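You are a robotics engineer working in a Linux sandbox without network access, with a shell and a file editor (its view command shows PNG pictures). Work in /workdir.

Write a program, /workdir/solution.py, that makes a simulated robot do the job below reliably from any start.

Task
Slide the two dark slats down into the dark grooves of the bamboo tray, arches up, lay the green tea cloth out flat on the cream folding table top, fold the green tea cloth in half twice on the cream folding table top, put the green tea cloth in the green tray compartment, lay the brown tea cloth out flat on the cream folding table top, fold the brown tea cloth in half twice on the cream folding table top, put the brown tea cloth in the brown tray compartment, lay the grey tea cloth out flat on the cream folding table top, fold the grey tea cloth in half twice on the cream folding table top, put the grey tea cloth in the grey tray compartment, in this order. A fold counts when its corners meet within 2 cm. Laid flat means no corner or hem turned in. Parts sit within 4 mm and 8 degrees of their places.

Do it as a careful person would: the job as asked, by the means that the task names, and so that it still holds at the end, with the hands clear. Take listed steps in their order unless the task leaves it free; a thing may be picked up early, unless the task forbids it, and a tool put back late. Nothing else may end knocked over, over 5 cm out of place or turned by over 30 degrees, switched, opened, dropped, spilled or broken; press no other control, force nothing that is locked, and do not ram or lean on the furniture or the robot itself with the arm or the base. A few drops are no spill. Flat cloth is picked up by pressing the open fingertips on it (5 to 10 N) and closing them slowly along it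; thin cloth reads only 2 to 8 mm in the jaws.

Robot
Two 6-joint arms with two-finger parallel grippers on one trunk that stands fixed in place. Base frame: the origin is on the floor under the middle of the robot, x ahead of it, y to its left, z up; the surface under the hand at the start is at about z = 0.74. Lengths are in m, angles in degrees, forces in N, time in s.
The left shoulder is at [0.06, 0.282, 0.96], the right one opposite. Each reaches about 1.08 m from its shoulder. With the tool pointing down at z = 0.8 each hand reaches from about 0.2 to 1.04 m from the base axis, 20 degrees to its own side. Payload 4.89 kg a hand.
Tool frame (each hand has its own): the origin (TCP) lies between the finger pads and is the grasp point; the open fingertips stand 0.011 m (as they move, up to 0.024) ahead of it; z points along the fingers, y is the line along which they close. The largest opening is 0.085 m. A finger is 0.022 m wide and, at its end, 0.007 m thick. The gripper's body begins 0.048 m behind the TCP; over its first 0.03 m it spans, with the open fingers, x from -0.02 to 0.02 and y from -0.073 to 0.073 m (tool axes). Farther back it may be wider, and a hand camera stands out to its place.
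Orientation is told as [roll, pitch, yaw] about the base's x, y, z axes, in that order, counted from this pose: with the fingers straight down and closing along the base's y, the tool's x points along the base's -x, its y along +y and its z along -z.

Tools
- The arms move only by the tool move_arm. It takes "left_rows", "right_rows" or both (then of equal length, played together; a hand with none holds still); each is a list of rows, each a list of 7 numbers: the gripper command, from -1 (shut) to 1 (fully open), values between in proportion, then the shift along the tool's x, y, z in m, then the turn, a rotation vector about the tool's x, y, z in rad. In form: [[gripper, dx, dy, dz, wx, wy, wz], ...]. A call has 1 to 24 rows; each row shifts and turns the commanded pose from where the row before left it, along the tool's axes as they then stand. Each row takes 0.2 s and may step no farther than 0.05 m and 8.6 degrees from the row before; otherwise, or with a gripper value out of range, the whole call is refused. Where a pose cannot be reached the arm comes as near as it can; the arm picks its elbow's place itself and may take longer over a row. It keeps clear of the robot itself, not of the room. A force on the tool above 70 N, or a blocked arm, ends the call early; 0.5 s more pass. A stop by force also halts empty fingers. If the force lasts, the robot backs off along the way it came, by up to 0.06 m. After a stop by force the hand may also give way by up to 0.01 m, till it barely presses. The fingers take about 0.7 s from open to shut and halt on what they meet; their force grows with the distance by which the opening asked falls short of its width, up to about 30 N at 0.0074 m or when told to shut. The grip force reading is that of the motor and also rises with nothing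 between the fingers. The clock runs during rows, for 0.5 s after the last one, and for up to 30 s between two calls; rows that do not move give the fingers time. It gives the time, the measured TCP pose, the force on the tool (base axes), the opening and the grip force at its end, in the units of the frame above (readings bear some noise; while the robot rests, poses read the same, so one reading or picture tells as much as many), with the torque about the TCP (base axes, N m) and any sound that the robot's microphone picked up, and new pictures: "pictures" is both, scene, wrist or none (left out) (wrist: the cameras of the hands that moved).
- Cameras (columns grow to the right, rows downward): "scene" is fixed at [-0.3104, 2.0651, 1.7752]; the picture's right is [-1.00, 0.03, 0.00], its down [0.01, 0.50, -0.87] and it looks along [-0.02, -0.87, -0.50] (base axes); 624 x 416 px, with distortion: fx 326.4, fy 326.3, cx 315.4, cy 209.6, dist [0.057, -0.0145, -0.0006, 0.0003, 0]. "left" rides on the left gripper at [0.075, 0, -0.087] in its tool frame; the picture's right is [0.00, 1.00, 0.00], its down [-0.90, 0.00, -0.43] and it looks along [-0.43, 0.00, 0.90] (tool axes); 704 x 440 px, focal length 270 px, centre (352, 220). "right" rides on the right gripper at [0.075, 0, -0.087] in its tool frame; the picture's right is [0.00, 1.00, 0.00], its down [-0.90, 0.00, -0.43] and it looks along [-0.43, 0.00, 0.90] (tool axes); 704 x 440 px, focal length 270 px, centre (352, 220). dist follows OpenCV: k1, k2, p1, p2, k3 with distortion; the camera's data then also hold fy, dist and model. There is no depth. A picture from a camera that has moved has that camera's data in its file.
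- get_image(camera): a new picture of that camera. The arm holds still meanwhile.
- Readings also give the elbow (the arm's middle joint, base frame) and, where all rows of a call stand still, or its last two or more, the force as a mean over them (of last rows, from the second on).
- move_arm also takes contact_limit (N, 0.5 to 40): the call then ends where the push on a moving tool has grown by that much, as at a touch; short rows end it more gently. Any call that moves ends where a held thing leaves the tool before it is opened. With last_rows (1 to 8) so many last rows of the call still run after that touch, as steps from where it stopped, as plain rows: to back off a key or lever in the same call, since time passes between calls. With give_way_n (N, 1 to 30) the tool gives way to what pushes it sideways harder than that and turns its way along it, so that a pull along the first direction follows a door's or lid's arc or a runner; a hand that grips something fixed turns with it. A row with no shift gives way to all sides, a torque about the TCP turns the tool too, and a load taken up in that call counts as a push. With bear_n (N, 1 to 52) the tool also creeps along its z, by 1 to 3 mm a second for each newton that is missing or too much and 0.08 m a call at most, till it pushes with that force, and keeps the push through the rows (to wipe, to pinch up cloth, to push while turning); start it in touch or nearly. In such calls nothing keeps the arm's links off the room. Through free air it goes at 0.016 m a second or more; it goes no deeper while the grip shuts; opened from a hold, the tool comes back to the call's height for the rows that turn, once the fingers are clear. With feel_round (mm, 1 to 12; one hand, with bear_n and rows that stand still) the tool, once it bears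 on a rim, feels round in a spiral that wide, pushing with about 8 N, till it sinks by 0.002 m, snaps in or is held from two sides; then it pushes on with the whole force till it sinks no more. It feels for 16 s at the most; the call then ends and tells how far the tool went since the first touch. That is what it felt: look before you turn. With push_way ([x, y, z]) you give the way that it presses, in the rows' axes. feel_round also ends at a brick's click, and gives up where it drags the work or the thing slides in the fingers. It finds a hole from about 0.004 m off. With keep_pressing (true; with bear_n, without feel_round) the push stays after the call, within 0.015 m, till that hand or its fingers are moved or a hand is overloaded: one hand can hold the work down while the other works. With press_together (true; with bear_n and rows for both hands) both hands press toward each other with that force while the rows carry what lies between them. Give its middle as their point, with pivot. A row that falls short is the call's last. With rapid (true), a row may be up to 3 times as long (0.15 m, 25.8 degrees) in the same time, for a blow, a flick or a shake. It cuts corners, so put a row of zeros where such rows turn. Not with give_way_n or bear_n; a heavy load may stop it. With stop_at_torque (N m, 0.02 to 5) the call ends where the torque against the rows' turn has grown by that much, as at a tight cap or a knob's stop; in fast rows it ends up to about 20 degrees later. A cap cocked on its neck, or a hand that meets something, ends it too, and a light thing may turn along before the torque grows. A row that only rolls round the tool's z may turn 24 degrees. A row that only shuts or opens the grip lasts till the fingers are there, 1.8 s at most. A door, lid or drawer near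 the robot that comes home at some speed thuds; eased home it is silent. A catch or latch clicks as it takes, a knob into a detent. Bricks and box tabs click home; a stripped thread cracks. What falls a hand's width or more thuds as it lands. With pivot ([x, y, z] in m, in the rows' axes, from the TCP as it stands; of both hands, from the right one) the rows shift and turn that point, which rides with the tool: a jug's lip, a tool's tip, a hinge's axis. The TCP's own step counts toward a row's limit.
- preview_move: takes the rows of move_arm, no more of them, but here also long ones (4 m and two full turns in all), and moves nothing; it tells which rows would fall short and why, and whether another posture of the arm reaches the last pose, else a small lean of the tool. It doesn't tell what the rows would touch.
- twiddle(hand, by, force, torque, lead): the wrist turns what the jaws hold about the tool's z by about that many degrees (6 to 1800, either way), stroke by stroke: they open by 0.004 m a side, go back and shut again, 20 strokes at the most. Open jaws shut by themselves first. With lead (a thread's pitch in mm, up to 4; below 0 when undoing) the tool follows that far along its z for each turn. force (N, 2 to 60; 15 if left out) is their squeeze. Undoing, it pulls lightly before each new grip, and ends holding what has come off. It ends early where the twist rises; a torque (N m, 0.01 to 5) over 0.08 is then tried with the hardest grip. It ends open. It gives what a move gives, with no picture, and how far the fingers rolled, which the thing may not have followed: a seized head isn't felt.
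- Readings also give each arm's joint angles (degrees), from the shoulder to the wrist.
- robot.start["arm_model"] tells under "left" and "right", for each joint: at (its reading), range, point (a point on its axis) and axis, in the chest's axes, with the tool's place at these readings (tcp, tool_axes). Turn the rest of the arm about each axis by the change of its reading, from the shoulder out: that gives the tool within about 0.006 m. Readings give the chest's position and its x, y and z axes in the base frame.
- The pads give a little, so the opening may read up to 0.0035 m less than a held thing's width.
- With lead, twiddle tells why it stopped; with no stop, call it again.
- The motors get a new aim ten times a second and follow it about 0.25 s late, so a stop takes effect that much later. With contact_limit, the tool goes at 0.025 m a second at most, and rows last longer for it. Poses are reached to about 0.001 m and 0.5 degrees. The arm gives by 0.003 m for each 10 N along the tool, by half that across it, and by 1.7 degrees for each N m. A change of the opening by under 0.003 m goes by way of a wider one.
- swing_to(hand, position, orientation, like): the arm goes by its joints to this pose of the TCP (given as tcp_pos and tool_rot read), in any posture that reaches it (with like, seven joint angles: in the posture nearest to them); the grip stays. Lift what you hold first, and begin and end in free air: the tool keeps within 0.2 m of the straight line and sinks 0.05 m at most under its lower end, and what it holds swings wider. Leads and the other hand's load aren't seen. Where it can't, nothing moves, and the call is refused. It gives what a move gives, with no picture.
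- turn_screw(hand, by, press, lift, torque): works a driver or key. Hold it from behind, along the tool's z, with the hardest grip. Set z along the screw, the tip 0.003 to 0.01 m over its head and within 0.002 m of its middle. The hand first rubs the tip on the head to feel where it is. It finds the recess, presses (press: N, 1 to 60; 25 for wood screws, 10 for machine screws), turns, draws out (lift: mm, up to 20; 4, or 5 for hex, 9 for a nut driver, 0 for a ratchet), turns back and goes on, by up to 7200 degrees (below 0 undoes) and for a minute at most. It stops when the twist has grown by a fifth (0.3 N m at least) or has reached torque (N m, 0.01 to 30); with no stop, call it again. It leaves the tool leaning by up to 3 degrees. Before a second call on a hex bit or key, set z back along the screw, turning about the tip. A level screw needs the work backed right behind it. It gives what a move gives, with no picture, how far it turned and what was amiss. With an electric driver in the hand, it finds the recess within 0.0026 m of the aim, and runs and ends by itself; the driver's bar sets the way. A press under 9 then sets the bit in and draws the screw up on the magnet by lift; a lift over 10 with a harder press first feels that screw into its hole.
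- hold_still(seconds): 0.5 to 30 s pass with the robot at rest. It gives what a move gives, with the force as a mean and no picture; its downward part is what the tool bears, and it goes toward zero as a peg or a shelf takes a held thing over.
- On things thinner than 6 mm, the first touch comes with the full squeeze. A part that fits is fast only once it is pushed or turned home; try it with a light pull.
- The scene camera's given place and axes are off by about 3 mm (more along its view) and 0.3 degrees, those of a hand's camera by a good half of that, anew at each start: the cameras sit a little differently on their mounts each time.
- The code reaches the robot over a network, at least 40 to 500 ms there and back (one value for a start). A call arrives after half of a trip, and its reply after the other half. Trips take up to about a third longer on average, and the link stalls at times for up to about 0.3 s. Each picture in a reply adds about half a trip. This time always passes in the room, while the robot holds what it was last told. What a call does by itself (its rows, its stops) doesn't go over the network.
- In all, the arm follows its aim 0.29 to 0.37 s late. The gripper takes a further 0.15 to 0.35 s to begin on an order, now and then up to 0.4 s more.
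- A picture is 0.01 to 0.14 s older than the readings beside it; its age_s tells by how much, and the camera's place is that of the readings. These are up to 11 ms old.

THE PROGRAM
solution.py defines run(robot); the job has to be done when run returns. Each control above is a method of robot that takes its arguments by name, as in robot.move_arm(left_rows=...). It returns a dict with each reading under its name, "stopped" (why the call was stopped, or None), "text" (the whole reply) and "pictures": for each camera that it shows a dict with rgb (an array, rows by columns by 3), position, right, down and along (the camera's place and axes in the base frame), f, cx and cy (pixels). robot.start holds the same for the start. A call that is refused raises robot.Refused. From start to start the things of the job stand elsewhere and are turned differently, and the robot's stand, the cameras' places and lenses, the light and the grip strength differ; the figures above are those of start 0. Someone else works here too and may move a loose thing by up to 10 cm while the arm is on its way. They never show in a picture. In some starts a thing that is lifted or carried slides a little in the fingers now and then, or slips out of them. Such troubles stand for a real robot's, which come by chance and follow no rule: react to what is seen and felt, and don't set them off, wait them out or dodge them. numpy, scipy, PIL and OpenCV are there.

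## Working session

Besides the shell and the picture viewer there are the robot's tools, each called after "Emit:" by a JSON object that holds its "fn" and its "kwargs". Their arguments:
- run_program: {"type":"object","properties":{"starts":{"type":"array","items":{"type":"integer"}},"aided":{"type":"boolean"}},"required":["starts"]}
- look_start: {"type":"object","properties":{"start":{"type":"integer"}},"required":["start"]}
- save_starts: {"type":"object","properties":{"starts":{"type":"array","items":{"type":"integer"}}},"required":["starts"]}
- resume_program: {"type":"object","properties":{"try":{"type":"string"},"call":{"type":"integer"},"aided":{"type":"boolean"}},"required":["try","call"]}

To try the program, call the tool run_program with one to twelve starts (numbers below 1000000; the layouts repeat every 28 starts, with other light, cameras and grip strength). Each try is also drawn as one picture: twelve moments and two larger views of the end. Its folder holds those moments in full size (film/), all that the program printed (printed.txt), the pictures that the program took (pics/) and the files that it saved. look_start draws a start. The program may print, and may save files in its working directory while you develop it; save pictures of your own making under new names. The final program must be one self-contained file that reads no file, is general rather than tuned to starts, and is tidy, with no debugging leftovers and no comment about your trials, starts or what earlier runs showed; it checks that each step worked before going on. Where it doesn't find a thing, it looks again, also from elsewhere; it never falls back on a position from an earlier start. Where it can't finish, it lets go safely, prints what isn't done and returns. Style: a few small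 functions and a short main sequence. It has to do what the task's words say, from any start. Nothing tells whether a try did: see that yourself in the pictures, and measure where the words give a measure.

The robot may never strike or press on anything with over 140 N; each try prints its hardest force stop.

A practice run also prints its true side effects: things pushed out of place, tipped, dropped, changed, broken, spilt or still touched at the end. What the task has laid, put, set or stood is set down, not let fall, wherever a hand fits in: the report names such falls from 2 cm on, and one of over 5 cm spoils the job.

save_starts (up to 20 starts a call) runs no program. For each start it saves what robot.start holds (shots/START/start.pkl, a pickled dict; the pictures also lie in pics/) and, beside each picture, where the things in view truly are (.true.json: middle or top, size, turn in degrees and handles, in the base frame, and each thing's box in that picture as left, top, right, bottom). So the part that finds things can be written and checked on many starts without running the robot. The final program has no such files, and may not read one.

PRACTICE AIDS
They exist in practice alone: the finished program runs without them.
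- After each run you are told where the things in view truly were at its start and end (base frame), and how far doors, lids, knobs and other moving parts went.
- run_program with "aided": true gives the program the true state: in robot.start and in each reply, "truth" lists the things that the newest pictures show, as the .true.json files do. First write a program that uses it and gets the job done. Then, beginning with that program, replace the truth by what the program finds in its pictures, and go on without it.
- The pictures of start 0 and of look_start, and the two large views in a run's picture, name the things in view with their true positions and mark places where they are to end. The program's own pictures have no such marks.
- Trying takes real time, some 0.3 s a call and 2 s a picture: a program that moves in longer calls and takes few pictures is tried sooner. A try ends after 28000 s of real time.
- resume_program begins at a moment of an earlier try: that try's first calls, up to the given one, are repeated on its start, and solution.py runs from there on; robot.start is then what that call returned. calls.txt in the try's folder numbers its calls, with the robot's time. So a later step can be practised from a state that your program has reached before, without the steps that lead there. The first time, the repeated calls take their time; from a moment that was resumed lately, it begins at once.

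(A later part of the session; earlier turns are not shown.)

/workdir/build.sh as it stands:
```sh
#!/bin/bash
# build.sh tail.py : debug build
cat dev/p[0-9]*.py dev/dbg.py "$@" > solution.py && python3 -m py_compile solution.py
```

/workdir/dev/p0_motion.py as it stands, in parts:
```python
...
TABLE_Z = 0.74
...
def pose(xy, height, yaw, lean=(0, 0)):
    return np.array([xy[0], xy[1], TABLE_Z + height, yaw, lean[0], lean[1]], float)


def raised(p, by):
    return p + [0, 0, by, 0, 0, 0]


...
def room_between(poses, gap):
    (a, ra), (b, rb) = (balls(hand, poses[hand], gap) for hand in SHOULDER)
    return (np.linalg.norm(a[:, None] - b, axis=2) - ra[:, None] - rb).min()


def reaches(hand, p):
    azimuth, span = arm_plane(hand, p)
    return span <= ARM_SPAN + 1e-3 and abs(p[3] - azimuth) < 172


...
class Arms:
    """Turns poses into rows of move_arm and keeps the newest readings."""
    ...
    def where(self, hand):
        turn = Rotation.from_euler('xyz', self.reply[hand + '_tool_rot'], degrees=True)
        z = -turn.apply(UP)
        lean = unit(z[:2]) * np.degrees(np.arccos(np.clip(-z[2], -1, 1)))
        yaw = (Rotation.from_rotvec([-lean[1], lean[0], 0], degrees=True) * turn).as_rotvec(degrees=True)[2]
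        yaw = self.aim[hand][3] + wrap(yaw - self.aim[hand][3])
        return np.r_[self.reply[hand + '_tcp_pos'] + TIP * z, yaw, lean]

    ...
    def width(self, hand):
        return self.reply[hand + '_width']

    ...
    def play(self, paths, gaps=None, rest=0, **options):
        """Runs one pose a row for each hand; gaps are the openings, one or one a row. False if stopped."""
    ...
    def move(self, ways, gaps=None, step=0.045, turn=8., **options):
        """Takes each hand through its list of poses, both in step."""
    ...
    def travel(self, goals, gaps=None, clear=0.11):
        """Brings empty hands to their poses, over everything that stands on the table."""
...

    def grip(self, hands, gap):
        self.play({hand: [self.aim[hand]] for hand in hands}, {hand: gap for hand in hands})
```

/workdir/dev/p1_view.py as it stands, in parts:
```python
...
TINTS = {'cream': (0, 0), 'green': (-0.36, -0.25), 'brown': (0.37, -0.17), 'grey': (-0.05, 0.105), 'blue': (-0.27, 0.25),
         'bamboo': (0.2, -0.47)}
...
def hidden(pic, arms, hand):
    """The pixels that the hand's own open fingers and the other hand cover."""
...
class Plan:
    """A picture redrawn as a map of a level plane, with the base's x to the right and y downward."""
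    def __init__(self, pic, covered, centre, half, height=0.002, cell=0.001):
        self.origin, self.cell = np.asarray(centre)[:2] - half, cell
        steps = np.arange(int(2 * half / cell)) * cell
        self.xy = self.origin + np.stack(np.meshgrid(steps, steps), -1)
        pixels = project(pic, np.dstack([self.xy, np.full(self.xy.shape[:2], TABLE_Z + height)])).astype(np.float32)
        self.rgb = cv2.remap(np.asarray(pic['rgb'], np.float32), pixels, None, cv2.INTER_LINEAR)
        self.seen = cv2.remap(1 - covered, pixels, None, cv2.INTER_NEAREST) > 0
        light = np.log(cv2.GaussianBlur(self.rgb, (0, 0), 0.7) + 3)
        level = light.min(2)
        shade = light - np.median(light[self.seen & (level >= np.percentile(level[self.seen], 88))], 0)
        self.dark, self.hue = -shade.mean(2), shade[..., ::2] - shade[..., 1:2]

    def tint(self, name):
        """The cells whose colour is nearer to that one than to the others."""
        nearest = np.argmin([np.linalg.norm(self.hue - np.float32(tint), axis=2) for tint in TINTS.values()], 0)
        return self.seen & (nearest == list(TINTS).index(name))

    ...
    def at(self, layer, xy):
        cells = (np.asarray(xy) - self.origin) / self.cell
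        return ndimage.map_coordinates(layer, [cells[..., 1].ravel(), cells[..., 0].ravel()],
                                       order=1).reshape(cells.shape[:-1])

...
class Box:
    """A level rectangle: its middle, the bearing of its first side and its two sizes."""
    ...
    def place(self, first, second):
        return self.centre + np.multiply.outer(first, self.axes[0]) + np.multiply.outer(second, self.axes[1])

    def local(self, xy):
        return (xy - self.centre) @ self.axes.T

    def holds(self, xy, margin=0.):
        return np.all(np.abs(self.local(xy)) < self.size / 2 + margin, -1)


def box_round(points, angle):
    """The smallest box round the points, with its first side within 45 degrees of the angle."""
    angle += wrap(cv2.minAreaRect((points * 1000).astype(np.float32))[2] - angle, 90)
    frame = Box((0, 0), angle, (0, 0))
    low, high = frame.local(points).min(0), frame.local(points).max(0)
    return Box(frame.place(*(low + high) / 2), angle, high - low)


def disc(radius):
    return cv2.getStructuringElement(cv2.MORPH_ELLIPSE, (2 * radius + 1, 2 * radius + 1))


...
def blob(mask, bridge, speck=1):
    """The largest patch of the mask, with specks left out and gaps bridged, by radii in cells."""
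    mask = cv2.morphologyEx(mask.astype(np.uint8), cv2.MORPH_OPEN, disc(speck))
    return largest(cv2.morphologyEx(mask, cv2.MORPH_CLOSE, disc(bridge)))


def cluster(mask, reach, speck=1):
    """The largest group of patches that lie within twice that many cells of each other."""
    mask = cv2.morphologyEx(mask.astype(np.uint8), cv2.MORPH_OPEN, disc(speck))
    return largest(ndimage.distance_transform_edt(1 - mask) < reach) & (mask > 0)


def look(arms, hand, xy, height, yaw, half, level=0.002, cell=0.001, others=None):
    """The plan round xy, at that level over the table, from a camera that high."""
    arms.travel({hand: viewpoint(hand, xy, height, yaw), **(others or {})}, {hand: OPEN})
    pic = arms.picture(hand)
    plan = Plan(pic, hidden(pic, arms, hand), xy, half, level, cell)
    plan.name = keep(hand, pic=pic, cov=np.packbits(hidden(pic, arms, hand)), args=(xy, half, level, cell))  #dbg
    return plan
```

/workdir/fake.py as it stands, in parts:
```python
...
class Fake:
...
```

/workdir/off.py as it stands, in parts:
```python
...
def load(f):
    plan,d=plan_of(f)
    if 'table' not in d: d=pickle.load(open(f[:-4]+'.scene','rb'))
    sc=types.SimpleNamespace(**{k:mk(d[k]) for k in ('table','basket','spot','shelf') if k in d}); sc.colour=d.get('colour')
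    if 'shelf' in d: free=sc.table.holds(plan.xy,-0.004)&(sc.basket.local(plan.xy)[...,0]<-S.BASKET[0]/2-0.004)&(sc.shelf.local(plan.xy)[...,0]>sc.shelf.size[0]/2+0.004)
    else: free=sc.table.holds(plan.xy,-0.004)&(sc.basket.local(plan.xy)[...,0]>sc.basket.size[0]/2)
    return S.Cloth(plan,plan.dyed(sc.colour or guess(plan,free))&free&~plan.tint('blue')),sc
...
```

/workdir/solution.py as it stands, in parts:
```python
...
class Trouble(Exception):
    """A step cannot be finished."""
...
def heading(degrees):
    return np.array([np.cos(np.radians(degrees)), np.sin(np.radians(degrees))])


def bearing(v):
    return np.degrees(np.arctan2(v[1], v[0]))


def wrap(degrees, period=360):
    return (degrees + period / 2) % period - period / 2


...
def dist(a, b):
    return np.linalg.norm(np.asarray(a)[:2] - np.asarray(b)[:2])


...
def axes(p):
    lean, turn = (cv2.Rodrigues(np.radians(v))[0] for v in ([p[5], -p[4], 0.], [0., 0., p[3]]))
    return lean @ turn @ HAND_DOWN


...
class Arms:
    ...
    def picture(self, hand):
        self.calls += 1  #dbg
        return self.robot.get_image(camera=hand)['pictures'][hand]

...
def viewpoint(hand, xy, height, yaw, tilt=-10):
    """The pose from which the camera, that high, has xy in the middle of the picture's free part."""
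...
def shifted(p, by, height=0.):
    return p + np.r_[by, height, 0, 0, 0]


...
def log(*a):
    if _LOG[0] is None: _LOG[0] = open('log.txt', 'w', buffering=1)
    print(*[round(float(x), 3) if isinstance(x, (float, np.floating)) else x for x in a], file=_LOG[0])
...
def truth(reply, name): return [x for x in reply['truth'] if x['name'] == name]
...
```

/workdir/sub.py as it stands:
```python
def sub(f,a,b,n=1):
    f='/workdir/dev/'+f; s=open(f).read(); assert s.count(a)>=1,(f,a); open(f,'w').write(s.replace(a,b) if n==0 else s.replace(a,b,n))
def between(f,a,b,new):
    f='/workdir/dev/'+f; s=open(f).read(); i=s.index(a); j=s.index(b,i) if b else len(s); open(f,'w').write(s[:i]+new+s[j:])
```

View /workdir/v/a.jpg

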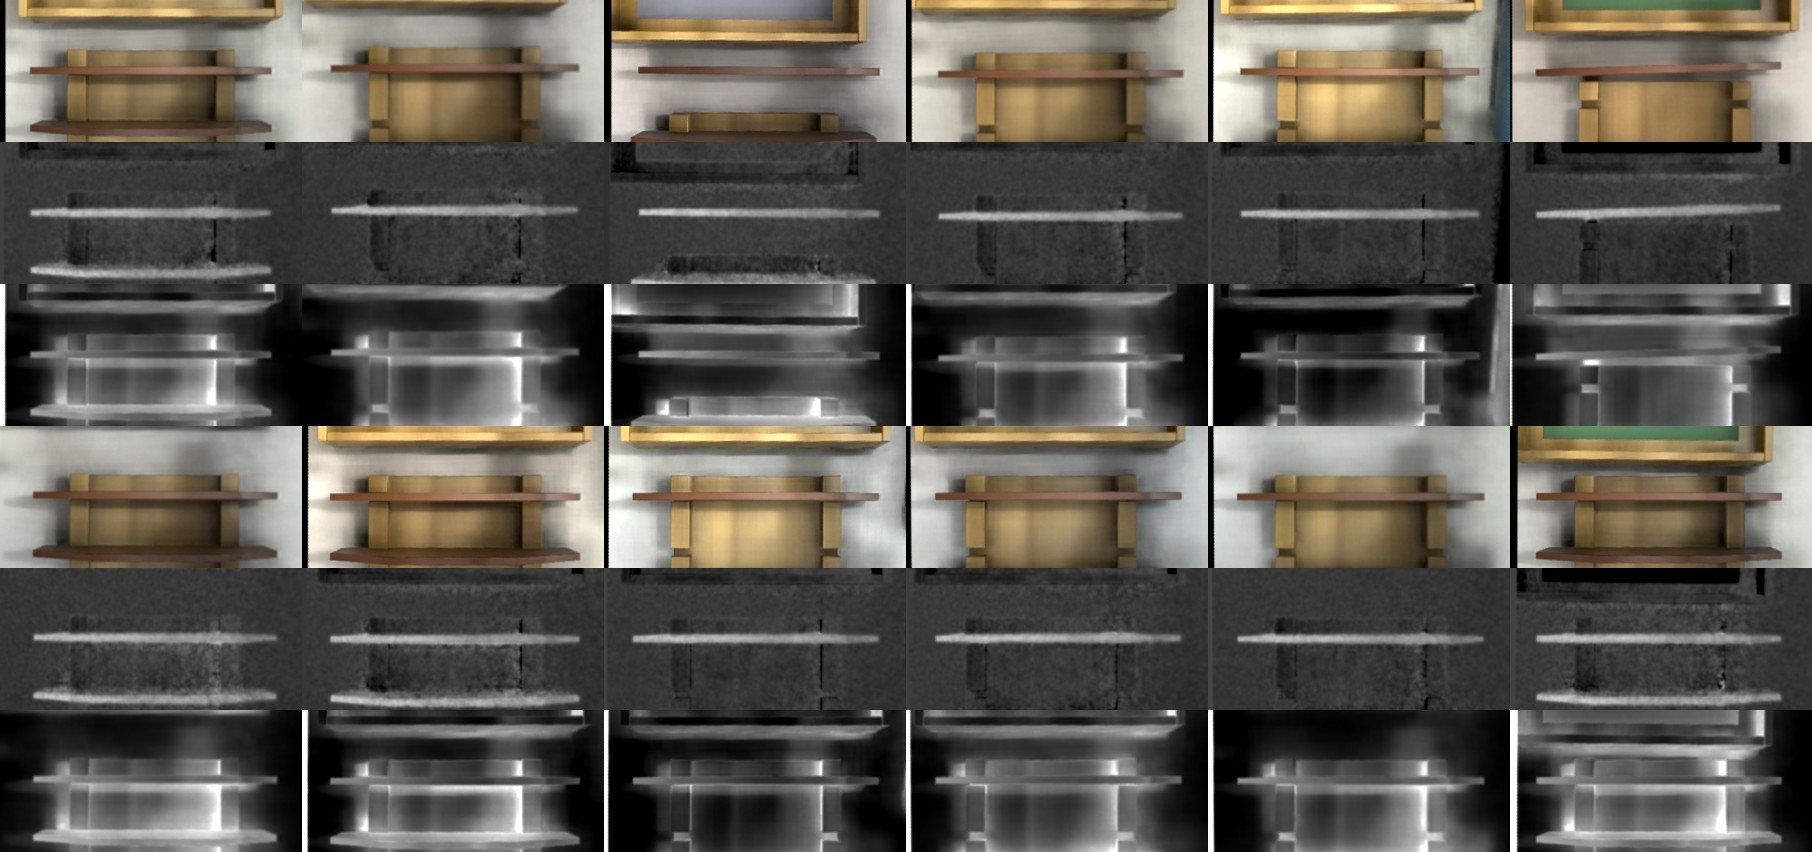

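```bash
cd /workdir; cat > dev/p1b_survey.py <<'E'


# ---------------------------------------------------------------- the tray and the table

COLOURS = ('green', 'brown', 'grey')
TRAY = (0.182, 0.502)
FLOOR = 0.007                       # of the tray, over the table
PAD = (0.145, 0.135)                # the coloured patch in a compartment
PITCH = 0.165                       # from one compartment to the next
TABLE = (1.2, 0.69)


def patches(plan, mask, least):
    """The cells of each patch of the mask that has at least that area."""
    labels, count = ndimage.label(cv2.morphologyEx(mask.astype(np.uint8), cv2.MORPH_OPEN, disc(1)))
    return [labels == k for k in 1 + np.flatnonzero(np.bincount(labels.ravel())[1:] * plan.cell ** 2 > least)]


def find_pads(plan):
    """The middles of the coloured patches that are seen whole within the tray's bamboo, by colour."""
    pads = {}
    for cells in patches(plan, plan.seen & ~plan.tint('bamboo'), 0.85 * np.prod(PAD)):
        if np.allclose(sorted(box_round(plan.xy[cells], 0).size), sorted(PAD), atol=0.008):
            hue = np.median(plan.hue[cells], 0)
            pads[min(COLOURS, key=lambda colour: np.linalg.norm(hue - TINTS[colour]))] = plan.xy[cells].mean(0)
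    return pads


def tray_angle(a, b):
    """The bearing across the tray, given two points along it, so that its second axis points to the robot."""
    return bearing((a - b) * np.sign(np.linalg.norm(b) - np.linalg.norm(a))) - 90


def find_tray(arms, scene):
    """Finds the tray and its compartments: first roughly, by its bamboo, then from above."""
    pic = arms.picture('right')
    plan = Plan(pic, hidden(pic, arms, 'right'), arms.aim['right'], 0.5, FLOOR, 0.002)
    elsewhere = iter(product((0.55, 0.75), (-0.25, 0., -0.45)))
    for _ in range(8):
        bamboo = cluster(plan.tint('bamboo'), 8)
        if bamboo.sum() * plan.cell ** 2 > 0.006:
            box = box_round(plan.xy[bamboo], 0)
            xy, angle = box.centre, tray_angle(*box.centre + np.outer((0.1, -0.1), box.axes[np.argmax(box.size)]))
        else:
            xy, angle = np.array(next(elsewhere, (0.5, -0.2))), 0
        plan = look(arms, 'right', xy, 0.42, angle, 0.45, FLOOR, 0.0015, {'left': AWAY})
        pads = find_pads(plan)
        if len(pads) == 3:
            ends = max(combinations(pads.values(), 2), key=lambda pair: dist(*pair))
            scene.tray, scene.compartments = Box(np.mean(ends, 0), tray_angle(*ends), TRAY), pads
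            return plan
    raise Trouble('the tray is not to be seen')


def find_table(arms, scene):
    """Finds the table's front edge, to the left of the tray; gives the plan in which it was seen."""
    tray = scene.tray
    for along in (0.35, 0.5, 0.25):
        plan = look(arms, 'left', tray.place(along, 0.15), 0.46, tray.angle - 180, 0.55, 0., 0.002, {'right': ASIDE})
        top = blob(plan.seen & (plan.dark < 0.7), 4, 3)
        lines = tray.place(*np.meshgrid(along + np.linspace(-0.12, 0.25, 30), np.arange(0.1, 0.65, 0.002), indexing='ij'))
        last = lines.shape[1] - 1 - np.argmax(plan.at(top * 1., lines[:, ::-1]) > 0.5, 1)
        edge = lines[np.arange(30), last]
        edge = edge[plan.at(plan.seen * 1., edge + 0.015 * tray.axes[1]) > 0.5]
        if len(edge) > 15:
            angle = np.median([bearing(b - a) for a, b in zip(edge, edge[len(edge) // 2:])])
            front = np.sort(edge @ heading(angle + 90))
            if front[-4] - front[3] < 0.01:
                centre = (tray.centre @ heading(angle) + TABLE[0] / 2 - TRAY[0] / 2 - 0.02, np.median(front) - TABLE[1] / 2)
                scene.table = Box(Box((0, 0), angle, TABLE).place(*centre), angle, TABLE)
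                return plan
    raise Trouble("the table's edge is not to be seen")


# ---------------------------------------------------------------- the slats

SLAT = 0.168
OVERHEAD = 0.26                     # slats and grooves are seen from the same height, so that the camera's errors cancel


def find_slats(plan, tray):
    """Boxes round the long dark red things that lie outside the tray."""
    red = plan.seen & (cv2.GaussianBlur(plan.hue @ np.float32([1, 0.5]), (0, 0), 0.6) > 0.11) & ~tray.holds(plan.xy)
    boxes = []
    for cells in patches(plan, red, 0.0005):
        points = plan.xy[cells]
        frame = Box((0, 0), tray.angle + wrap(bearing(np.linalg.eigh(np.cov(points.T))[1][:, 1]) - tray.angle, 180), (0, 0))
        low, high = np.percentile(frame.local(points), (0.5, 99.5), 0)
        boxes.append(Box(frame.place(*(low + high) / 2), frame.angle, high - low))
    return [box for box in boxes if abs(box.size[0] - SLAT) < 0.025 and box.size[1] < 0.09]
E
python3 - <<'E'
import sys; sys.path.insert(0,'/workdir')
from sub import *
sub('p1_view.py','np.percentile(level[self.seen], 88)','np.percentile(level[self.seen], 94)')
E
./build.sh dev/e11.py; cat > /tmp/t1.py <<'E'
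import sys; sys.path.insert(0,'/workdir')
import solution as S, numpy as np, pickle, glob, cv2, types
def L(f,half,level,cell):
    d=pickle.load(open(f,'rb')); pic=d['pic']; cov=np.unpackbits(d['cov']).reshape(440,704)
    return S.Plan(pic,cov,d['xy'],half,level,cell),d
for st in [0,1,3,5,6,9,11,14,16,19,24,27]:
    R=f'/workdir/runs/015_start{st}/'
    p,d=L(R+'k002_tray.pkl',0.45,0.007,0.0015); t=S.truth(d,'bamboo tray')[0]; tray=S.Box(t['centre'],45+S.wrap(t['yaw']-45,90),S.TRAY)
    pads=S.find_pads(p); a=S.tray_angle(pads['green'],pads['grey']) if len(pads)==3 else None
    tc=lambda c:np.array(S.truth(d,c+' tray compartment')[0]['top'][:2])
    ta=S.tray_angle(tc('green'),tc('grey'))
    o=f'{st} n{len(pads)} ang {a-ta:.2f} e{np.round(1000*(tray.axes@(pads["brown"]-tc("brown"))),1)} nsl {len(S.find_slats(p,tray))}'
    for g,s,v in(('k004','k005',-1),('k010','k011',1)):
        p,d=L(R+g+'_groove.pkl',0.2,0.007,0.001); pads=S.find_pads(p)
        near=sorted(pads,key=lambda c:S.dist(pads[c],d['xy']))[:2]
        eg=tray.axes@(np.mean([pads[c]-tc(c) for c in near],0)); ag=S.tray_angle(*[pads[c] for c in near])-ta
        p,d=L(R+s+'_slat.pkl',0.15,0.025,0.0005); b=min(S.find_slats(p,tray),key=lambda b:S.dist(b.centre,d['xy']))
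        ts=min(S.truth(d,'dark slat'),key=lambda t:S.dist(t['centre'],d['xy']))
        es=tray.axes@(b.centre-d['xy'])
        o+=f' | {len(pads)} g{np.round(eg*1000,1)} {ag:.1f} s-g{np.round((es-eg)*1000,1)} {b.angle-ts["yaw"]-180:.1f} {np.round(b.size*1000)}'
    p,d=L(R+'k001_edge.pkl',0.55,0.,0.002); S.look=lambda *a,**k:p; S.ASIDE=0
    sc=types.SimpleNamespace(tray=tray); S.find_table(None,sc); tt=S.truth(d,'cream folding table top')
    o+=f' T {sc.table.angle:.1f} {sc.table.place(0,0.345)@S.heading(135):.3f}'
    print(o)
E
python3 - < /tmp/t1.py
```

```text
Traceback (most recent call last):
  File "<stdin>", line 12, in <module>
TypeError: unsupported operand type(s) for -: 'NoneType' and 'float'
```

```bash
cd /workdir; cat > /tmp/t2.py <<'E'
exec(open('/tmp/t1.py').read().split('for st in')[0])
from PIL import Image
ims=[]
for st in [0,1,3,5,6,9]:
    p,d=L(f'/workdir/runs/015_start{st}/k002_tray.pkl',0.45,0.007,0.0015)
    print(st,[np.round(S.box_round(p.xy[c],45).size,3) for c in S.patches(p,p.seen&~p.tint('bamboo'),0.01)])
    rgb=np.clip(p.rgb*200/np.percentile(p.rgb,95),0,255); m=p.tint('bamboo')
    ims.append(np.vstack([rgb[130:470,130:470],np.repeat(m[130:470,130:470,None]*255,3,2)]).astype(np.uint8))
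Image.fromarray(np.hstack(ims)).save('/workdir/v/a.jpg',quality=90)
E
python3 - < /tmp/t2.py
```

```text
0 [array([0.638, 1.096]), array([0.146, 0.136]), array([0.154, 0.133]), array([0.148, 0.134])]
1 [array([0.637, 1.094]), array([0.15, 0.14]), array([0.157, 0.135]), array([0.145, 0.135])]
3 [array([0.637, 1.096]), array([0.145, 0.135]), array([0.147, 0.138]), array([0.15 , 0.139])]
5 [array([0.638, 1.099]), array([0.148, 0.138]), array([0.156, 0.134]), array([0.146, 0.134])]
6 [array([0.638, 1.097]), array([0.146, 0.137]), array([0.154, 0.134]), array([0.145, 0.134])]
9 [array([0.636, 1.091]), array([0.148, 0.138]), array([0.157, 0.134]), array([0.146, 0.136])]
```

View /workdir/v/a.jpg

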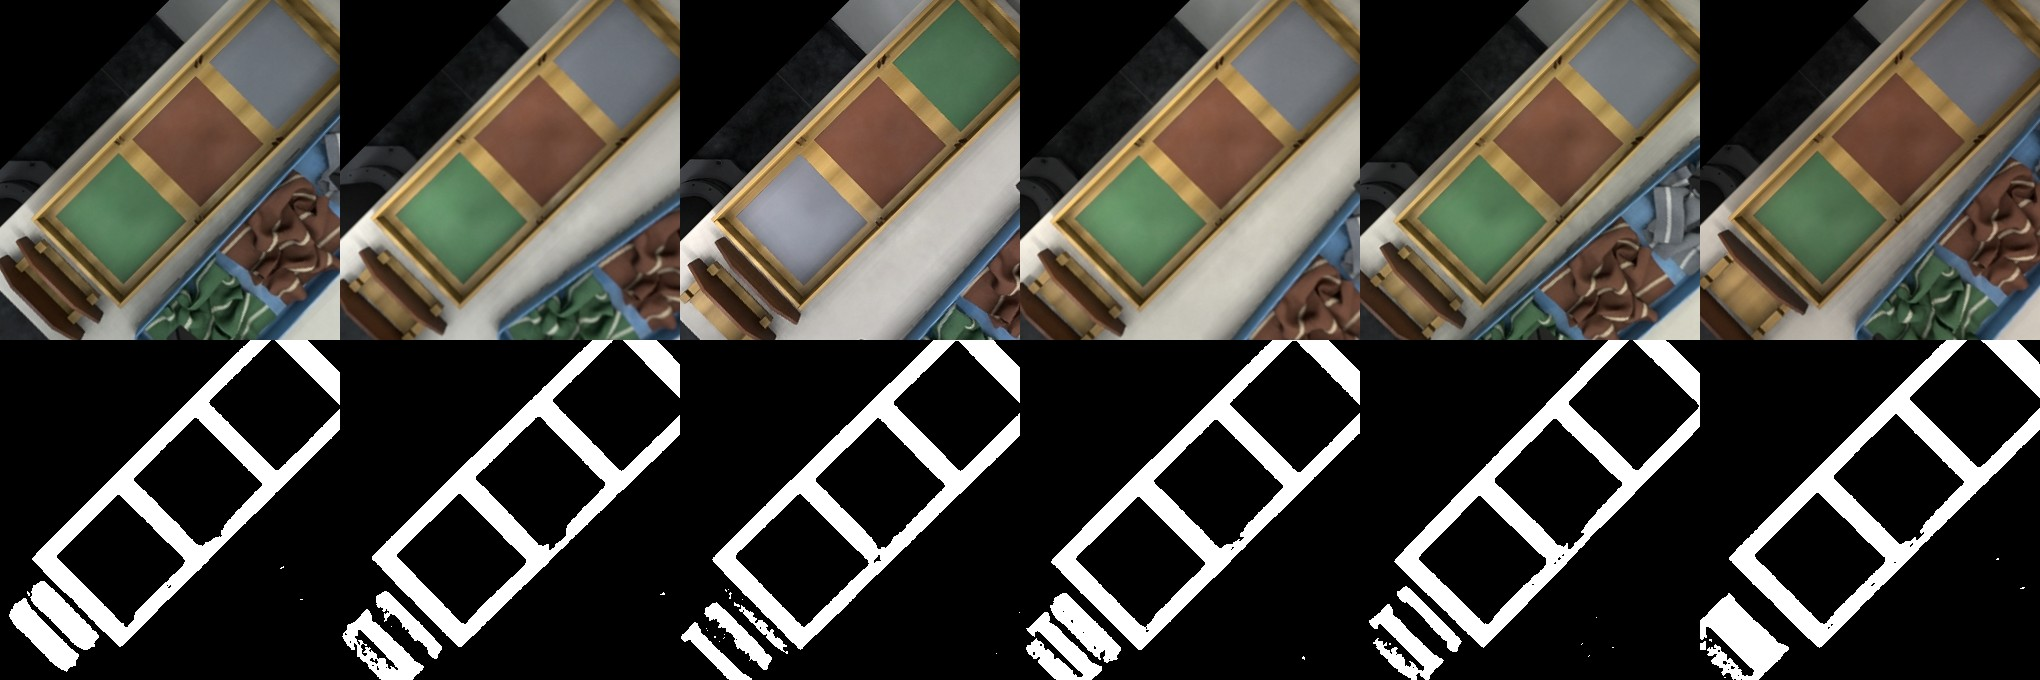

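```bash
cd /workdir; python3 - <<'E'
import sys; sys.path.insert(0,'/workdir')
from sub import *
between('p1b_survey.py',"    pads = {}\n","    return pads",'''    pads = {}
    for hole in patches(plan, plan.seen & ~plan.tint('bamboo'), 0.85 * np.prod(PAD)):
        hue = np.median(plan.hue[hole], 0)
        cells = blob(hole & (np.linalg.norm(plan.hue - hue, axis=2) < 0.14), 2, 2)
        if cells.any() and np.allclose(sorted(box_round(plan.xy[cells], 0).size), sorted(PAD), atol=0.008):
            pads[min(COLOURS, key=lambda colour: np.linalg.norm(hue - TINTS[colour]))] = plan.xy[cells].mean(0)
''')
E
cat sub.py; grep -n "return pads" -B3 -A3 dev/p1b_survey.py; ./build.sh dev/e11.py; python3 - < /tmp/t1.py
```

```text
def sub(f,a,b,n=1):
    f='/workdir/dev/'+f; s=open(f).read(); assert s.count(a)>=1,(f,a); open(f,'w').write(s.replace(a,b) if n==0 else s.replace(a,b,n))
def between(f,a,b,new):
    f='/workdir/dev/'+f; s=open(f).read(); i=s.index(a); j=s.index(b,i) if b else len(s); open(f,'w').write(s[:i]+new+s[j:])
24-        cells = blob(hole & (np.linalg.norm(plan.hue - hue, axis=2) < 0.14), 2, 2)
25-        if cells.any() and np.allclose(sorted(box_round(plan.xy[cells], 0).size), sorted(PAD), atol=0.008):
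26-            pads[min(COLOURS, key=lambda colour: np.linalg.norm(hue - TINTS[colour]))] = plan.xy[cells].mean(0)
27:    return pads
28-
29-
30-def tray_angle(a, b):
0 n3 ang 0.19 e[-1.3  0.6] nsl 2 | 2 g[-0.6 -0.3] 0.2 s-g[-1.  -0.1] 0.1 [162.   7.] | 2 g[-1.  -0.3] 0.2 s-g[-0.4  0.1] 0.0 [163.   6.] T 45.0 -0.242
1 n3 ang -0.17 e[-0.1 -2.9] nsl 2 | 2 g[ 0.2 -2. ] -0.2 s-g[-0.4 -0.3] -0.0 [167.   7.] | 2 g[ 0.2 -2.3] -0.1 s-g[-0.2  0.2] 0.1 [164.   7.] T 44.6 -0.146
3 n3 ang 0.11 e[ 2.2 -0.7] nsl 2 | 2 g[ 2.3 -0.7] 0.0 s-g[-0.4  0.2] 0.4 [164.   6.] | 2 g[ 2.4 -0.7] 0.1 s-g[-1.2  0.5] 0.1 [166.   6.] T 45.0 -0.193
5 n3 ang -0.06 e[1.6 2.1] nsl 2 | 2 g[1.9 2.1] -0.1 s-g[-0.8 -0.4] -0.1 [165.   7.] | 2 g[1.9 1.7] -0.0 s-g[-0.8 -1.1] -0.1 [163.   6.] T 44.3 -0.249
6 n3 ang 0.07 e[0.4 0.9] nsl 2 | 2 g[ 0.1 -0. ] 0.0 s-g[-0.8  0.4] 0.0 [161.   6.] | 2 g[0.3 0.3] 0.0 s-g[-0.7 -0.5] -0.2 [159.   5.] T 45.4 -0.245
9 n3 ang -0.03 e[-3.3 -2.5] nsl 2 | 2 g[-2.8 -1.9] -0.0 s-g[-0.3  0.7] 0.3 [166.   7.] | 2 g[-2.6 -1.9] -0.3 s-g[-0.9  0.5] 0.4 [166.   5.] T 44.3 -0.197
11 n3 ang 0.25 e[ 2.3 -1.9] nsl 2 | 2 g[ 1.8 -1.7] 0.1 s-g[-0.4  0.7] 0.3 [164.   8.] | 2 g[ 1.8 -1.2] 0.3 s-g[-0.7  0. ] 0.3 [165.   8.] T 45.7 -0.146
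14 n3 ang 0.17 e[ 2.  -1.1] nsl 2 | 2 g[ 1.4 -0.7] 0.1 s-g[-1.2  0.6] 0.1 [169.   7.] | 2 g[ 1.  -0.7] 0.3 s-g[-0.  -0.1] 0.0 [169.   6.] T 45.0 -0.142
16 n3 ang 0.17 e[0.6 0.1] nsl 2 | 2 g[0.4 0.1] 0.1 s-g[-1.3 -1. ] -0.0 [167.   7.] | 2 g[ 0.1 -0.1] 0.2 s-g[0.1 0.7] 0.2 [164.   5.] T 45.0 -0.246
19 n3 ang 0.03 e[ 0.  -1.3] nsl 2 | 2 g[ 0.4 -0.8] 0.1 s-g[-0.6 -0.5] -0.2 [167.   7.] | 2 g[ 0.2 -1.1] 0.0 s-g[-0.6 -1.6] -0.4 [164.   7.] T 45.7 -0.244
24 n3 ang 0.09 e[-0.2 -1.5] nsl 2 | 2 g[ 0.1 -0.9] 0.1 s-g[-0.4  0.4] 0.1 [166.   6.] | 2 g[ 0.2 -0.6] 0.4 s-g[-0.2  0.7] -0.3 [164.   5.] T 44.7 -0.148
27 n3 ang 0.03 e[-2.6 -0.4] nsl 2 | 2 g[-2.1  0.1] -0.0 s-g[-0.4 -0.8] 0.1 [166.   7.] | 2 g[-2. -0.] 0.0 s-g[-0.1 -0.3] -0.0 [166.   6.] T 44.6 -0.245
```

```bash
cd /workdir; cat > /tmp/t3.py <<'E'
import pickle,numpy as np
from PIL import Image
rows=[]
for ks in (('k006_held','k007_over','k008_down'),('k012_held','k013_over','k014_down')):
    r=[]
    for st in [0,1,3,5,6,9,11,14,16,19,24,27]:
        for k in ks:
            im=pickle.load(open(f'/workdir/runs/015_start{st}/{k}.pkl','rb'))['pic']['rgb'][20:420,330:375].astype(float)
            r.append(np.clip(im*1.5,0,255))
        r.append(np.full((400,6,3),255))
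    rows.append(np.hstack(r))
Image.fromarray(np.vstack(rows).astype(np.uint8)).save('/workdir/v/a.jpg',quality=92)
E
python3 - < /tmp/t3.py
```

```text
(no output)
```

View /workdir/v/a.jpg

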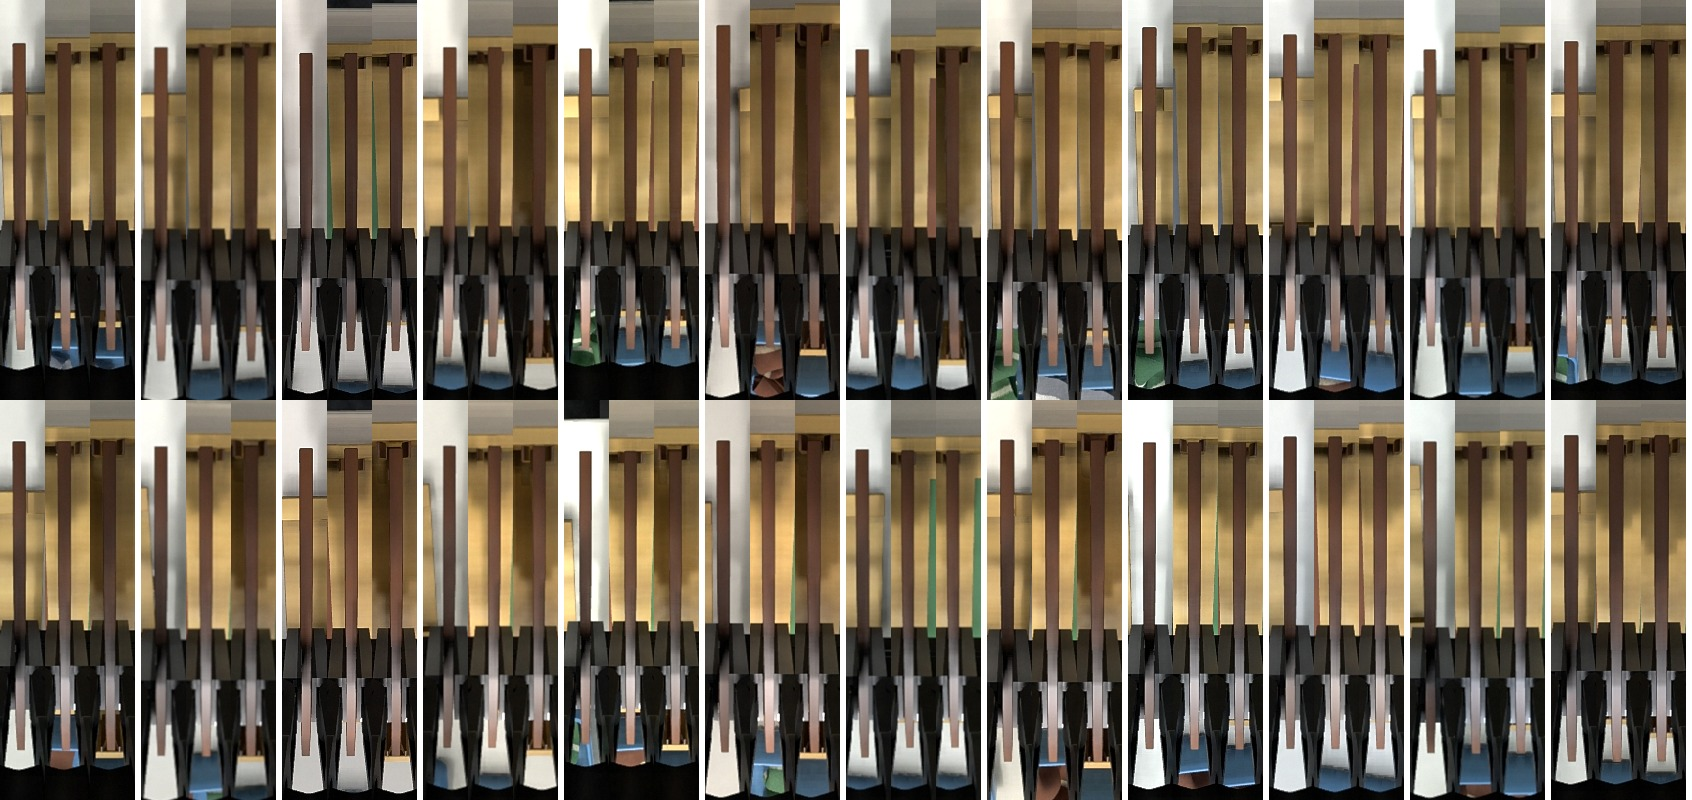

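```bash
cd /workdir; python3 - <<'E'
import sys; sys.path.insert(0,'/workdir')
from sub import *
sub('p0_motion.py','''    def grip(self, hands, gap):''','''    def settle(self, hand, goal):
        """Goes to the pose and trims away the error that long moves gather."""
        for _ in range(4):
            if not self.move({hand: [goal]}, step=0.03, rest=1):
                return False
            self.aim[hand] = self.where(hand)
            if dist(self.aim[hand], goal) < 0.0005:
                break
        return True

    def grip(self, hands, gap):''')
between('p1b_survey.py','def find_pads','# ------------------------------------------'+'---------------------- the slats','''def find_pads(plan):
    """The boxes of the coloured patches that are seen whole within the tray's bamboo, by colour."""
    pads = {}
    for hole in patches(plan, plan.seen & ~plan.tint('bamboo'), 0.85 * np.prod(PAD)):
        hue = np.median(plan.hue[hole], 0)
        points = plan.xy[blob(hole & (np.linalg.norm(plan.hue - hue, axis=2) < 0.14), 2, 2)]
        box = box_round(points, 0) if len(points) else None
        if box and np.allclose(sorted(box.size), sorted(PAD), atol=0.008):
            pads[min(COLOURS, key=lambda colour: np.linalg.norm(hue - TINTS[colour]))] = Box(points.mean(0), box.angle, PAD)
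    return pads


def tray_angle(a, b):
    """The bearing across the tray, given two points along it, such that its second axis points to the robot."""
    return bearing((a - b) * np.sign(np.linalg.norm(b) - np.linalg.norm(a))) - 90


def find_tray(arms, scene):
    """Finds the tray, first roughly by its bamboo and then from above, and the order of its compartments."""
    pic = arms.picture('right')
    plan = Plan(pic, hidden(pic, arms, 'right'), arms.aim['right'], 0.5, FLOOR, 0.002)
    for elsewhere in product((0.55, 0.72), (-0.25, -0.05, -0.45)):
        bamboo = cluster(plan.tint('bamboo'), 8)
        xy, angle = np.array(elsewhere), 0
        if bamboo.sum() * plan.cell ** 2 > 0.006:
            box = box_round(plan.xy[bamboo], 0)
            xy, angle = box.centre, tray_angle(box.centre, box.centre + 0.01 * box.axes[np.argmax(box.size)])
        plan = look(arms, 'right', xy, 0.42, angle, 0.45, FLOOR, 0.0015, {'left': AWAY})
        pads = {colour: pad.centre for colour, pad in find_pads(plan).items()}
        if len(pads) == 3:
            ends = max(combinations(pads.values(), 2), key=lambda pair: dist(*pair))
            scene.tray = Box(np.mean(ends, 0), tray_angle(*ends), TRAY)
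            scene.places = {colour: PITCH * round(scene.tray.local(xy)[1] / PITCH) for colour, xy in pads.items()}
            return
    raise Trouble('the tray is not to be seen')


def sight_tray(arms, scene, along):
    """Looks straight down on the tray at that place along it, and corrects its box by the empty compartments there."""
    colours = [colour for colour, place in scene.places.items() if abs(place - along) < 0.75 * PITCH]
    for height in (OVERHEAD, 0.42, OVERHEAD, OVERHEAD, 0.5, OVERHEAD):
        tray = scene.tray
        plan = look(arms, 'right', tray.place(0, along), height, tray.angle, 0.75 * height, FLOOR)
        pads = find_pads(plan)
        if all(colour in pads for colour in colours):
            middles = [pads[colour].centre for colour in colours]
            angle = tray_angle(*middles) if len(colours) > 1 else tray.angle + wrap(pads[colours[0]].angle - tray.angle, 90)
            scene.tray = Box(np.mean(middles, 0) - along * heading(angle + 90), angle, TRAY)
            log(plan.name, 'tray', scene.tray.centre * 1000, scene.tray.angle)  #dbg
            if height == OVERHEAD and dist(scene.tray.place(0, along), tray.place(0, along)) < 0.008:
                return plan
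    raise Trouble("the tray's compartments are not to be seen")


def find_table(arms, scene):
    """Finds the table's front edge, to the left of the tray."""
    tray = scene.tray
    for along in (0.4, 0.5, 0.3):
        plan = look(arms, 'left', tray.place(along, 0.2), 0.46, tray.angle - 180, 0.5, 0., 0.002)
        top = blob(plan.seen & (plan.dark < 0.7), 4, 3)
        lines = tray.place(*np.meshgrid(along + np.linspace(-0.15, 0.25, 40), np.arange(0.65, 0.1, -0.002), indexing='ij'))
        edge = lines[np.arange(40), np.argmax(plan.at(top * 1., lines) > 0.5, 1)]
        dx, dy, *point = cv2.fitLine(np.float32(edge * 1000), cv2.DIST_L1, 0, 0.01, 0.001).ravel()
        line = Box(np.array(point) / 1000, tray.angle + wrap(bearing((dx, dy)) - tray.angle, 180), (2, 0.008))
        if np.sum(line.holds(edge) & (plan.at(plan.seen * 1., edge + 0.015 * tray.axes[1]) > 0.5)) > 20:
            end = line.local(tray.centre)[0] - TRAY[0] / 2 - 0.02
            scene.table = Box(line.place(end + TABLE[0] / 2, -TABLE[1] / 2 - 0.003), line.angle, TABLE)
            return
    raise Trouble("the table's edge is not to be seen")


''')
sub('p1b_survey.py',"TABLE = (1.2, 0.69)\n","""TABLE = (1.2, 0.69)
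OVERHEAD = 0.26                     # slats and grooves are seen from the same height, so that the camera's errors cancel
AWAY = pose((0.6, 0.36), 0.3, -60)  # where the left hand waits while the right one surveys
""")
between('p1b_survey.py','SLAT = 0.168',None,'''SLAT = 0.168                        # its length
SLAT_GRIP = 0.027                   # the height at which a standing slat is gripped
SLAT_GAP = 0.018


def reddish(plan):
    return plan.seen & (cv2.GaussianBlur(plan.hue @ np.float32([1, 0.5]), (0, 0), 0.6) > 0.09)


def find_slats(plan, tray):
    """Boxes round the long dark red things that lie outside the tray."""
    boxes = []
    for cells in patches(plan, reddish(plan) & ~tray.holds(plan.xy), 0.0005):
        points = plan.xy[cells]
        frame = Box((0, 0), tray.angle + wrap(bearing(np.linalg.eigh(np.cov(points.T))[1][:, 1]) - tray.angle, 180), (0, 0))
        low, high = np.percentile(frame.local(points), (0.2, 99.8), 0)
        boxes.append(Box(frame.place(*(low + high) / 2), frame.angle, high - low))
    return [box for box in boxes if abs(box.size[0] - SLAT) < 0.025 and box.size[1] < 0.09]


def sight_slat(arms, scene):
    """Finds a slat that is still outside the tray, and looks at it from straight above."""
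    tray = scene.tray
    elsewhere = [tray.place(*place) for place in ((0, 0.31), (0.15, 0.31), (0.1, 0), (0, 0.4))]
    slat = None
    for _ in range(8):
        if slat:
            xy, plan = slat.centre, look(arms, 'right', slat.centre, OVERHEAD, tray.angle, 0.16, 0.025, 0.0005)
        elif elsewhere:
            xy, plan = tray.centre, look(arms, 'right', elsewhere.pop(0), 0.38, tray.angle, 0.3, 0.022)
        else:
            break
        slat = min(find_slats(plan, tray), key=lambda box: dist(box.centre, xy), default=None)
        log(plan.name, 'slat', slat and (tray.local(slat.centre) * 1000, round(slat.angle, 1), slat.size * 1000))  #dbg
        if slat and dist(slat.centre, xy) < 0.005 and slat.size[1] < 0.014:
            return slat
    raise Trouble('no standing slat is to be seen')


def has_slat(arms):
    return 0.003 < arms.width('right') < 0.008


def take_slat(arms, grip):
    """Grips the slat by its arch and draws it up; False if it isn't there any more."""
    arms.travel({'right': grip}, {'right': SLAT_GAP})
    arms.settle('right', raised(grip, 0.028))
    if arms.move({'right': [grip]}, step=0.005, contact_limit=5):
        arms.grip(['right'], 0)
        if has_slat(arms):
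            arms.move({'right': [raised(grip, 0.02)]}, step=0.01)
            arms.move({'right': [raised(grip, 0.055)]}, step=0.025)
    if not has_slat(arms) or arms.gap['right']:
        arms.grip(['right'], SLAT_GAP)
    return not arms.gap['right']


def set_slat(arms, place):
    """Feels for the way in, a little to either end if need be, and pushes the slat down; True once it is down."""
    arms.move({'right': [pose(place, arms.aim['right'][2] - TABLE_Z, place[3])]}, step=0.035)
    for shift in (0, 0.0012, -0.0012, 0.0025, -0.0025, 0.004, -0.004):
        aim = shifted(place, shift * heading(place[3]))
        arms.settle('right', raised(aim, 0.032))
        if not has_slat(arms):
            return False
        log('set', shift, (arms.where('right') - aim)[:4] * (1000, 1000, 1000, 1))  #dbg
        if arms.move({'right': [raised(aim, 0.014)]}, step=0.002, contact_limit=3):
            arms.play({'right': [arms.aim['right']] * 12}, bear_n=6)
            log('pushed', (arms.where('right') - aim)[:4] * (1000, 1000, 1000, 1))  #dbg
            if arms.where('right')[2] < place[2] + 0.006:
                return has_slat(arms)
    return False


def slat_in(plan, tray, along):
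    return plan.at(reddish(plan) * 1., tray.place(np.linspace(-0.07, 0.07, 20), along)).mean() > 0.8


def seat_slat(arms, scene, along):
    """Slides a slat down into the pair of grooves at that place along the tray."""
    is_down = False
    for _ in range(6):
        if slat_in(sight_tray(arms, scene, along), scene.tray, along) and is_down:
            return
        slat = sight_slat(arms, scene)
        grip = pose(slat.centre, SLAT_GRIP, slat.angle)
        if take_slat(arms, grip):
            is_down = set_slat(arms, pose(scene.tray.place(0, along), SLAT_GRIP + FLOOR - 0.002, scene.tray.angle))
            if not is_down and has_slat(arms):
                arms.move({'right': [raised(arms.aim['right'], 0.045)]}, step=0.02)
                set_slat(arms, grip)
            arms.grip(['right'], SLAT_GAP)
    raise Trouble('a slat does not go into its grooves')
''')
E
cat > dev/e12.py <<'E'

class Scene: pass

def run(robot):
    A = Arms(robot); sc = Scene()
    try:
        find_tray(A, sc); log('TRAY', sc.tray.centre, sc.tray.angle, sc.places)
        find_table(A, sc); log('TABLE', sc.table.angle, sc.table.place(0, 0.345) @ heading(135))
        for v in (-PITCH / 2, PITCH / 2):
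            seat_slat(A, sc, v); log('SEATED', A.reply['time_s'])
        print('done')
    except Trouble as e:
        print(e)
E
./build.sh dev/e12.py; ls dev/p[0-9]*.py; python3 - <<'E'
import sys; sys.path.insert(0,'/workdir')
import solution as S, numpy as np
print(S.reaches('left',S.AWAY))
for U,V in ((0.283,-0.53),(0.348,-0.52),(0.3,-0.62)):
  for front in (0.38,):
    tray=S.Box(S.Box((0,0),45,(0,0)).place(U,V),45,S.TRAY)
    r=S.viewpoint('right',tray.place(0,0.03),0.42,45); l=S.viewpoint('left',tray.place(0.4,0.2),0.46,-135)
    print(S.room_between({'left':S.AWAY,'right':r},0.085),S.room_between({'left':l,'right':r},0.085),S.room_between({'left':l,'right':S.viewpoint('right',tray.place(0,0.35),0.38,45)},0.085),S.room_between({'left':l,'right':S.viewpoint('right',tray.place(0.15,0.31),0.38,45)},0.085))
E
```

```text
dev/p0_motion.py
dev/p1_view.py
dev/p1b_survey.py
dev/p2_scene.py
dev/p3_clothsee.py
dev/p4_cloth.py
dev/p5_fold.py
True
0.3336239546397907 0.15591907551941775 0.06548801526112208 -0.028677455983097594
0.2850061267640526 0.15591907551941775 0.061505238497668584 -0.028965062552348403
0.39455643518173567 0.15591907551941775 0.06827903467134197 -0.029202578898507664
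```

```bash
cd /workdir; cat > dev/e12.py <<'E'

class Scene: pass

def run(robot):
    A = Arms(robot); sc = Scene()
    try:
        find_tray(A, sc); log('TRAY', sc.tray.centre, sc.tray.angle, sc.places)
        for v in (-PITCH / 2, PITCH / 2):
            seat_slat(A, sc, v); log('SEATED', A.reply['time_s'])
        find_table(A, sc); log('TABLE', sc.table.angle, sc.table.place(0, 0.345) @ heading(135))
        print('done')
    except Trouble as e:
        print(e)
E
./build.sh dev/e12.py; mkdir -p /tmp/start0; cd /tmp/start0; cat > /workdir/fake2.py <<'E'
import sys; sys.path.insert(0,'/workdir')
import fake, solution as S, numpy as np, cv2, pickle, glob
# replay the nearest saved picture of run 015
st=0; R=fake.Fake(st)
P=[pickle.load(open(f,'rb'))['pic'] for f in sorted(glob.glob(f'/workdir/runs/015_start{st}/k*.pkl')) if not any(k in f for k in('held','over','down'))]+[R.start['pictures']['right']]
R.pic=lambda p:None
g=R.get_image
def gi(camera):
    p=g(camera)['pictures'][camera]; return {'pictures':{camera:min(P,key=lambda q:np.linalg.norm(q['position']-p['position']))}}
R.get_image=gi
m=R.move_arm
def ma(**k):
    r=m(**k); r['right_width']=max(r['right_width'],0.005)
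    if 'bear_n' in k: r['right_tcp_pos'][2]-=0.014
    return r
R.move_arm=ma
S.run(R)
E
python3 /workdir/fake2.py; grep -v '#' log.txt | head -30
```

```text
a slat does not go into its grooves
TRAY [ 0.65 -0.23] 44.998 {'grey': -0.165, 'brown': 0.0, 'green': 0.165}
k002_right tray [ 650.353 -229.828] 45.034
k003_right slat (array([ -0.366, 286.682]), np.float64(45.1), array([165.649,   8.608]))
k004_right slat (array([ -0.189, 288.083]), np.float64(45.0), array([164.402,   7.819]))
set 0 [ 0. -0. 32.  0.]
pushed [0. 0. 0. 0.]
k005_right tray [ 650.44  -229.746] 44.945
k006_right slat (array([ -1.259, 286.814]), np.float64(45.1), array([165.204,   8.394]))
k007_right slat (array([ -0.73 , 288.036]), np.float64(45.1), array([164.404,   8.172]))
set 0 [ 0.  0. 32.  0.]
pushed [0. 0. 0. 0.]
k008_right tray [ 650.443 -229.737] 44.939
k009_right slat (array([ -1.256, 286.813]), np.float64(45.1), array([165.202,   8.384]))
k010_right slat (array([ -0.727, 288.036]), np.float64(45.1), array([164.404,   8.172]))
set 0 [-0. -0. 32.  0.]
pushed [0. 0. 0. 0.]
k011_right tray [ 650.441 -229.758] 44.944
k012_right slat (array([ -1.258, 286.815]), np.float64(45.1), array([165.202,   8.393]))
k013_right slat (array([ -0.729, 288.037]), np.float64(45.1), array([164.404,   8.172]))
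set 0 [-0. -0. 32.  0.]
pushed [0. 0. 0. 0.]
k014_right tray [ 650.441 -229.732] 44.935
k015_right slat (array([ -1.254, 286.813]), np.float64(45.1), array([165.201,   8.37 ]))
k016_right slat (array([ -0.726, 288.036]), np.float64(45.1), array([164.404,   8.17 ]))
set 0 [-0.  0. 32.  0.]
pushed [ 0. -0.  0.  0.]
k017_right tray [ 650.445 -229.75 ] 44.94
k018_right slat (array([ -1.256, 286.814]), np.float64(45.1), array([165.201,   8.379]))
k019_right slat (array([ -0.727, 288.037]), np.float64(45.1), array([164.404,   8.17 ]))
set 0 [ 0.  0. 32.  0.]
```

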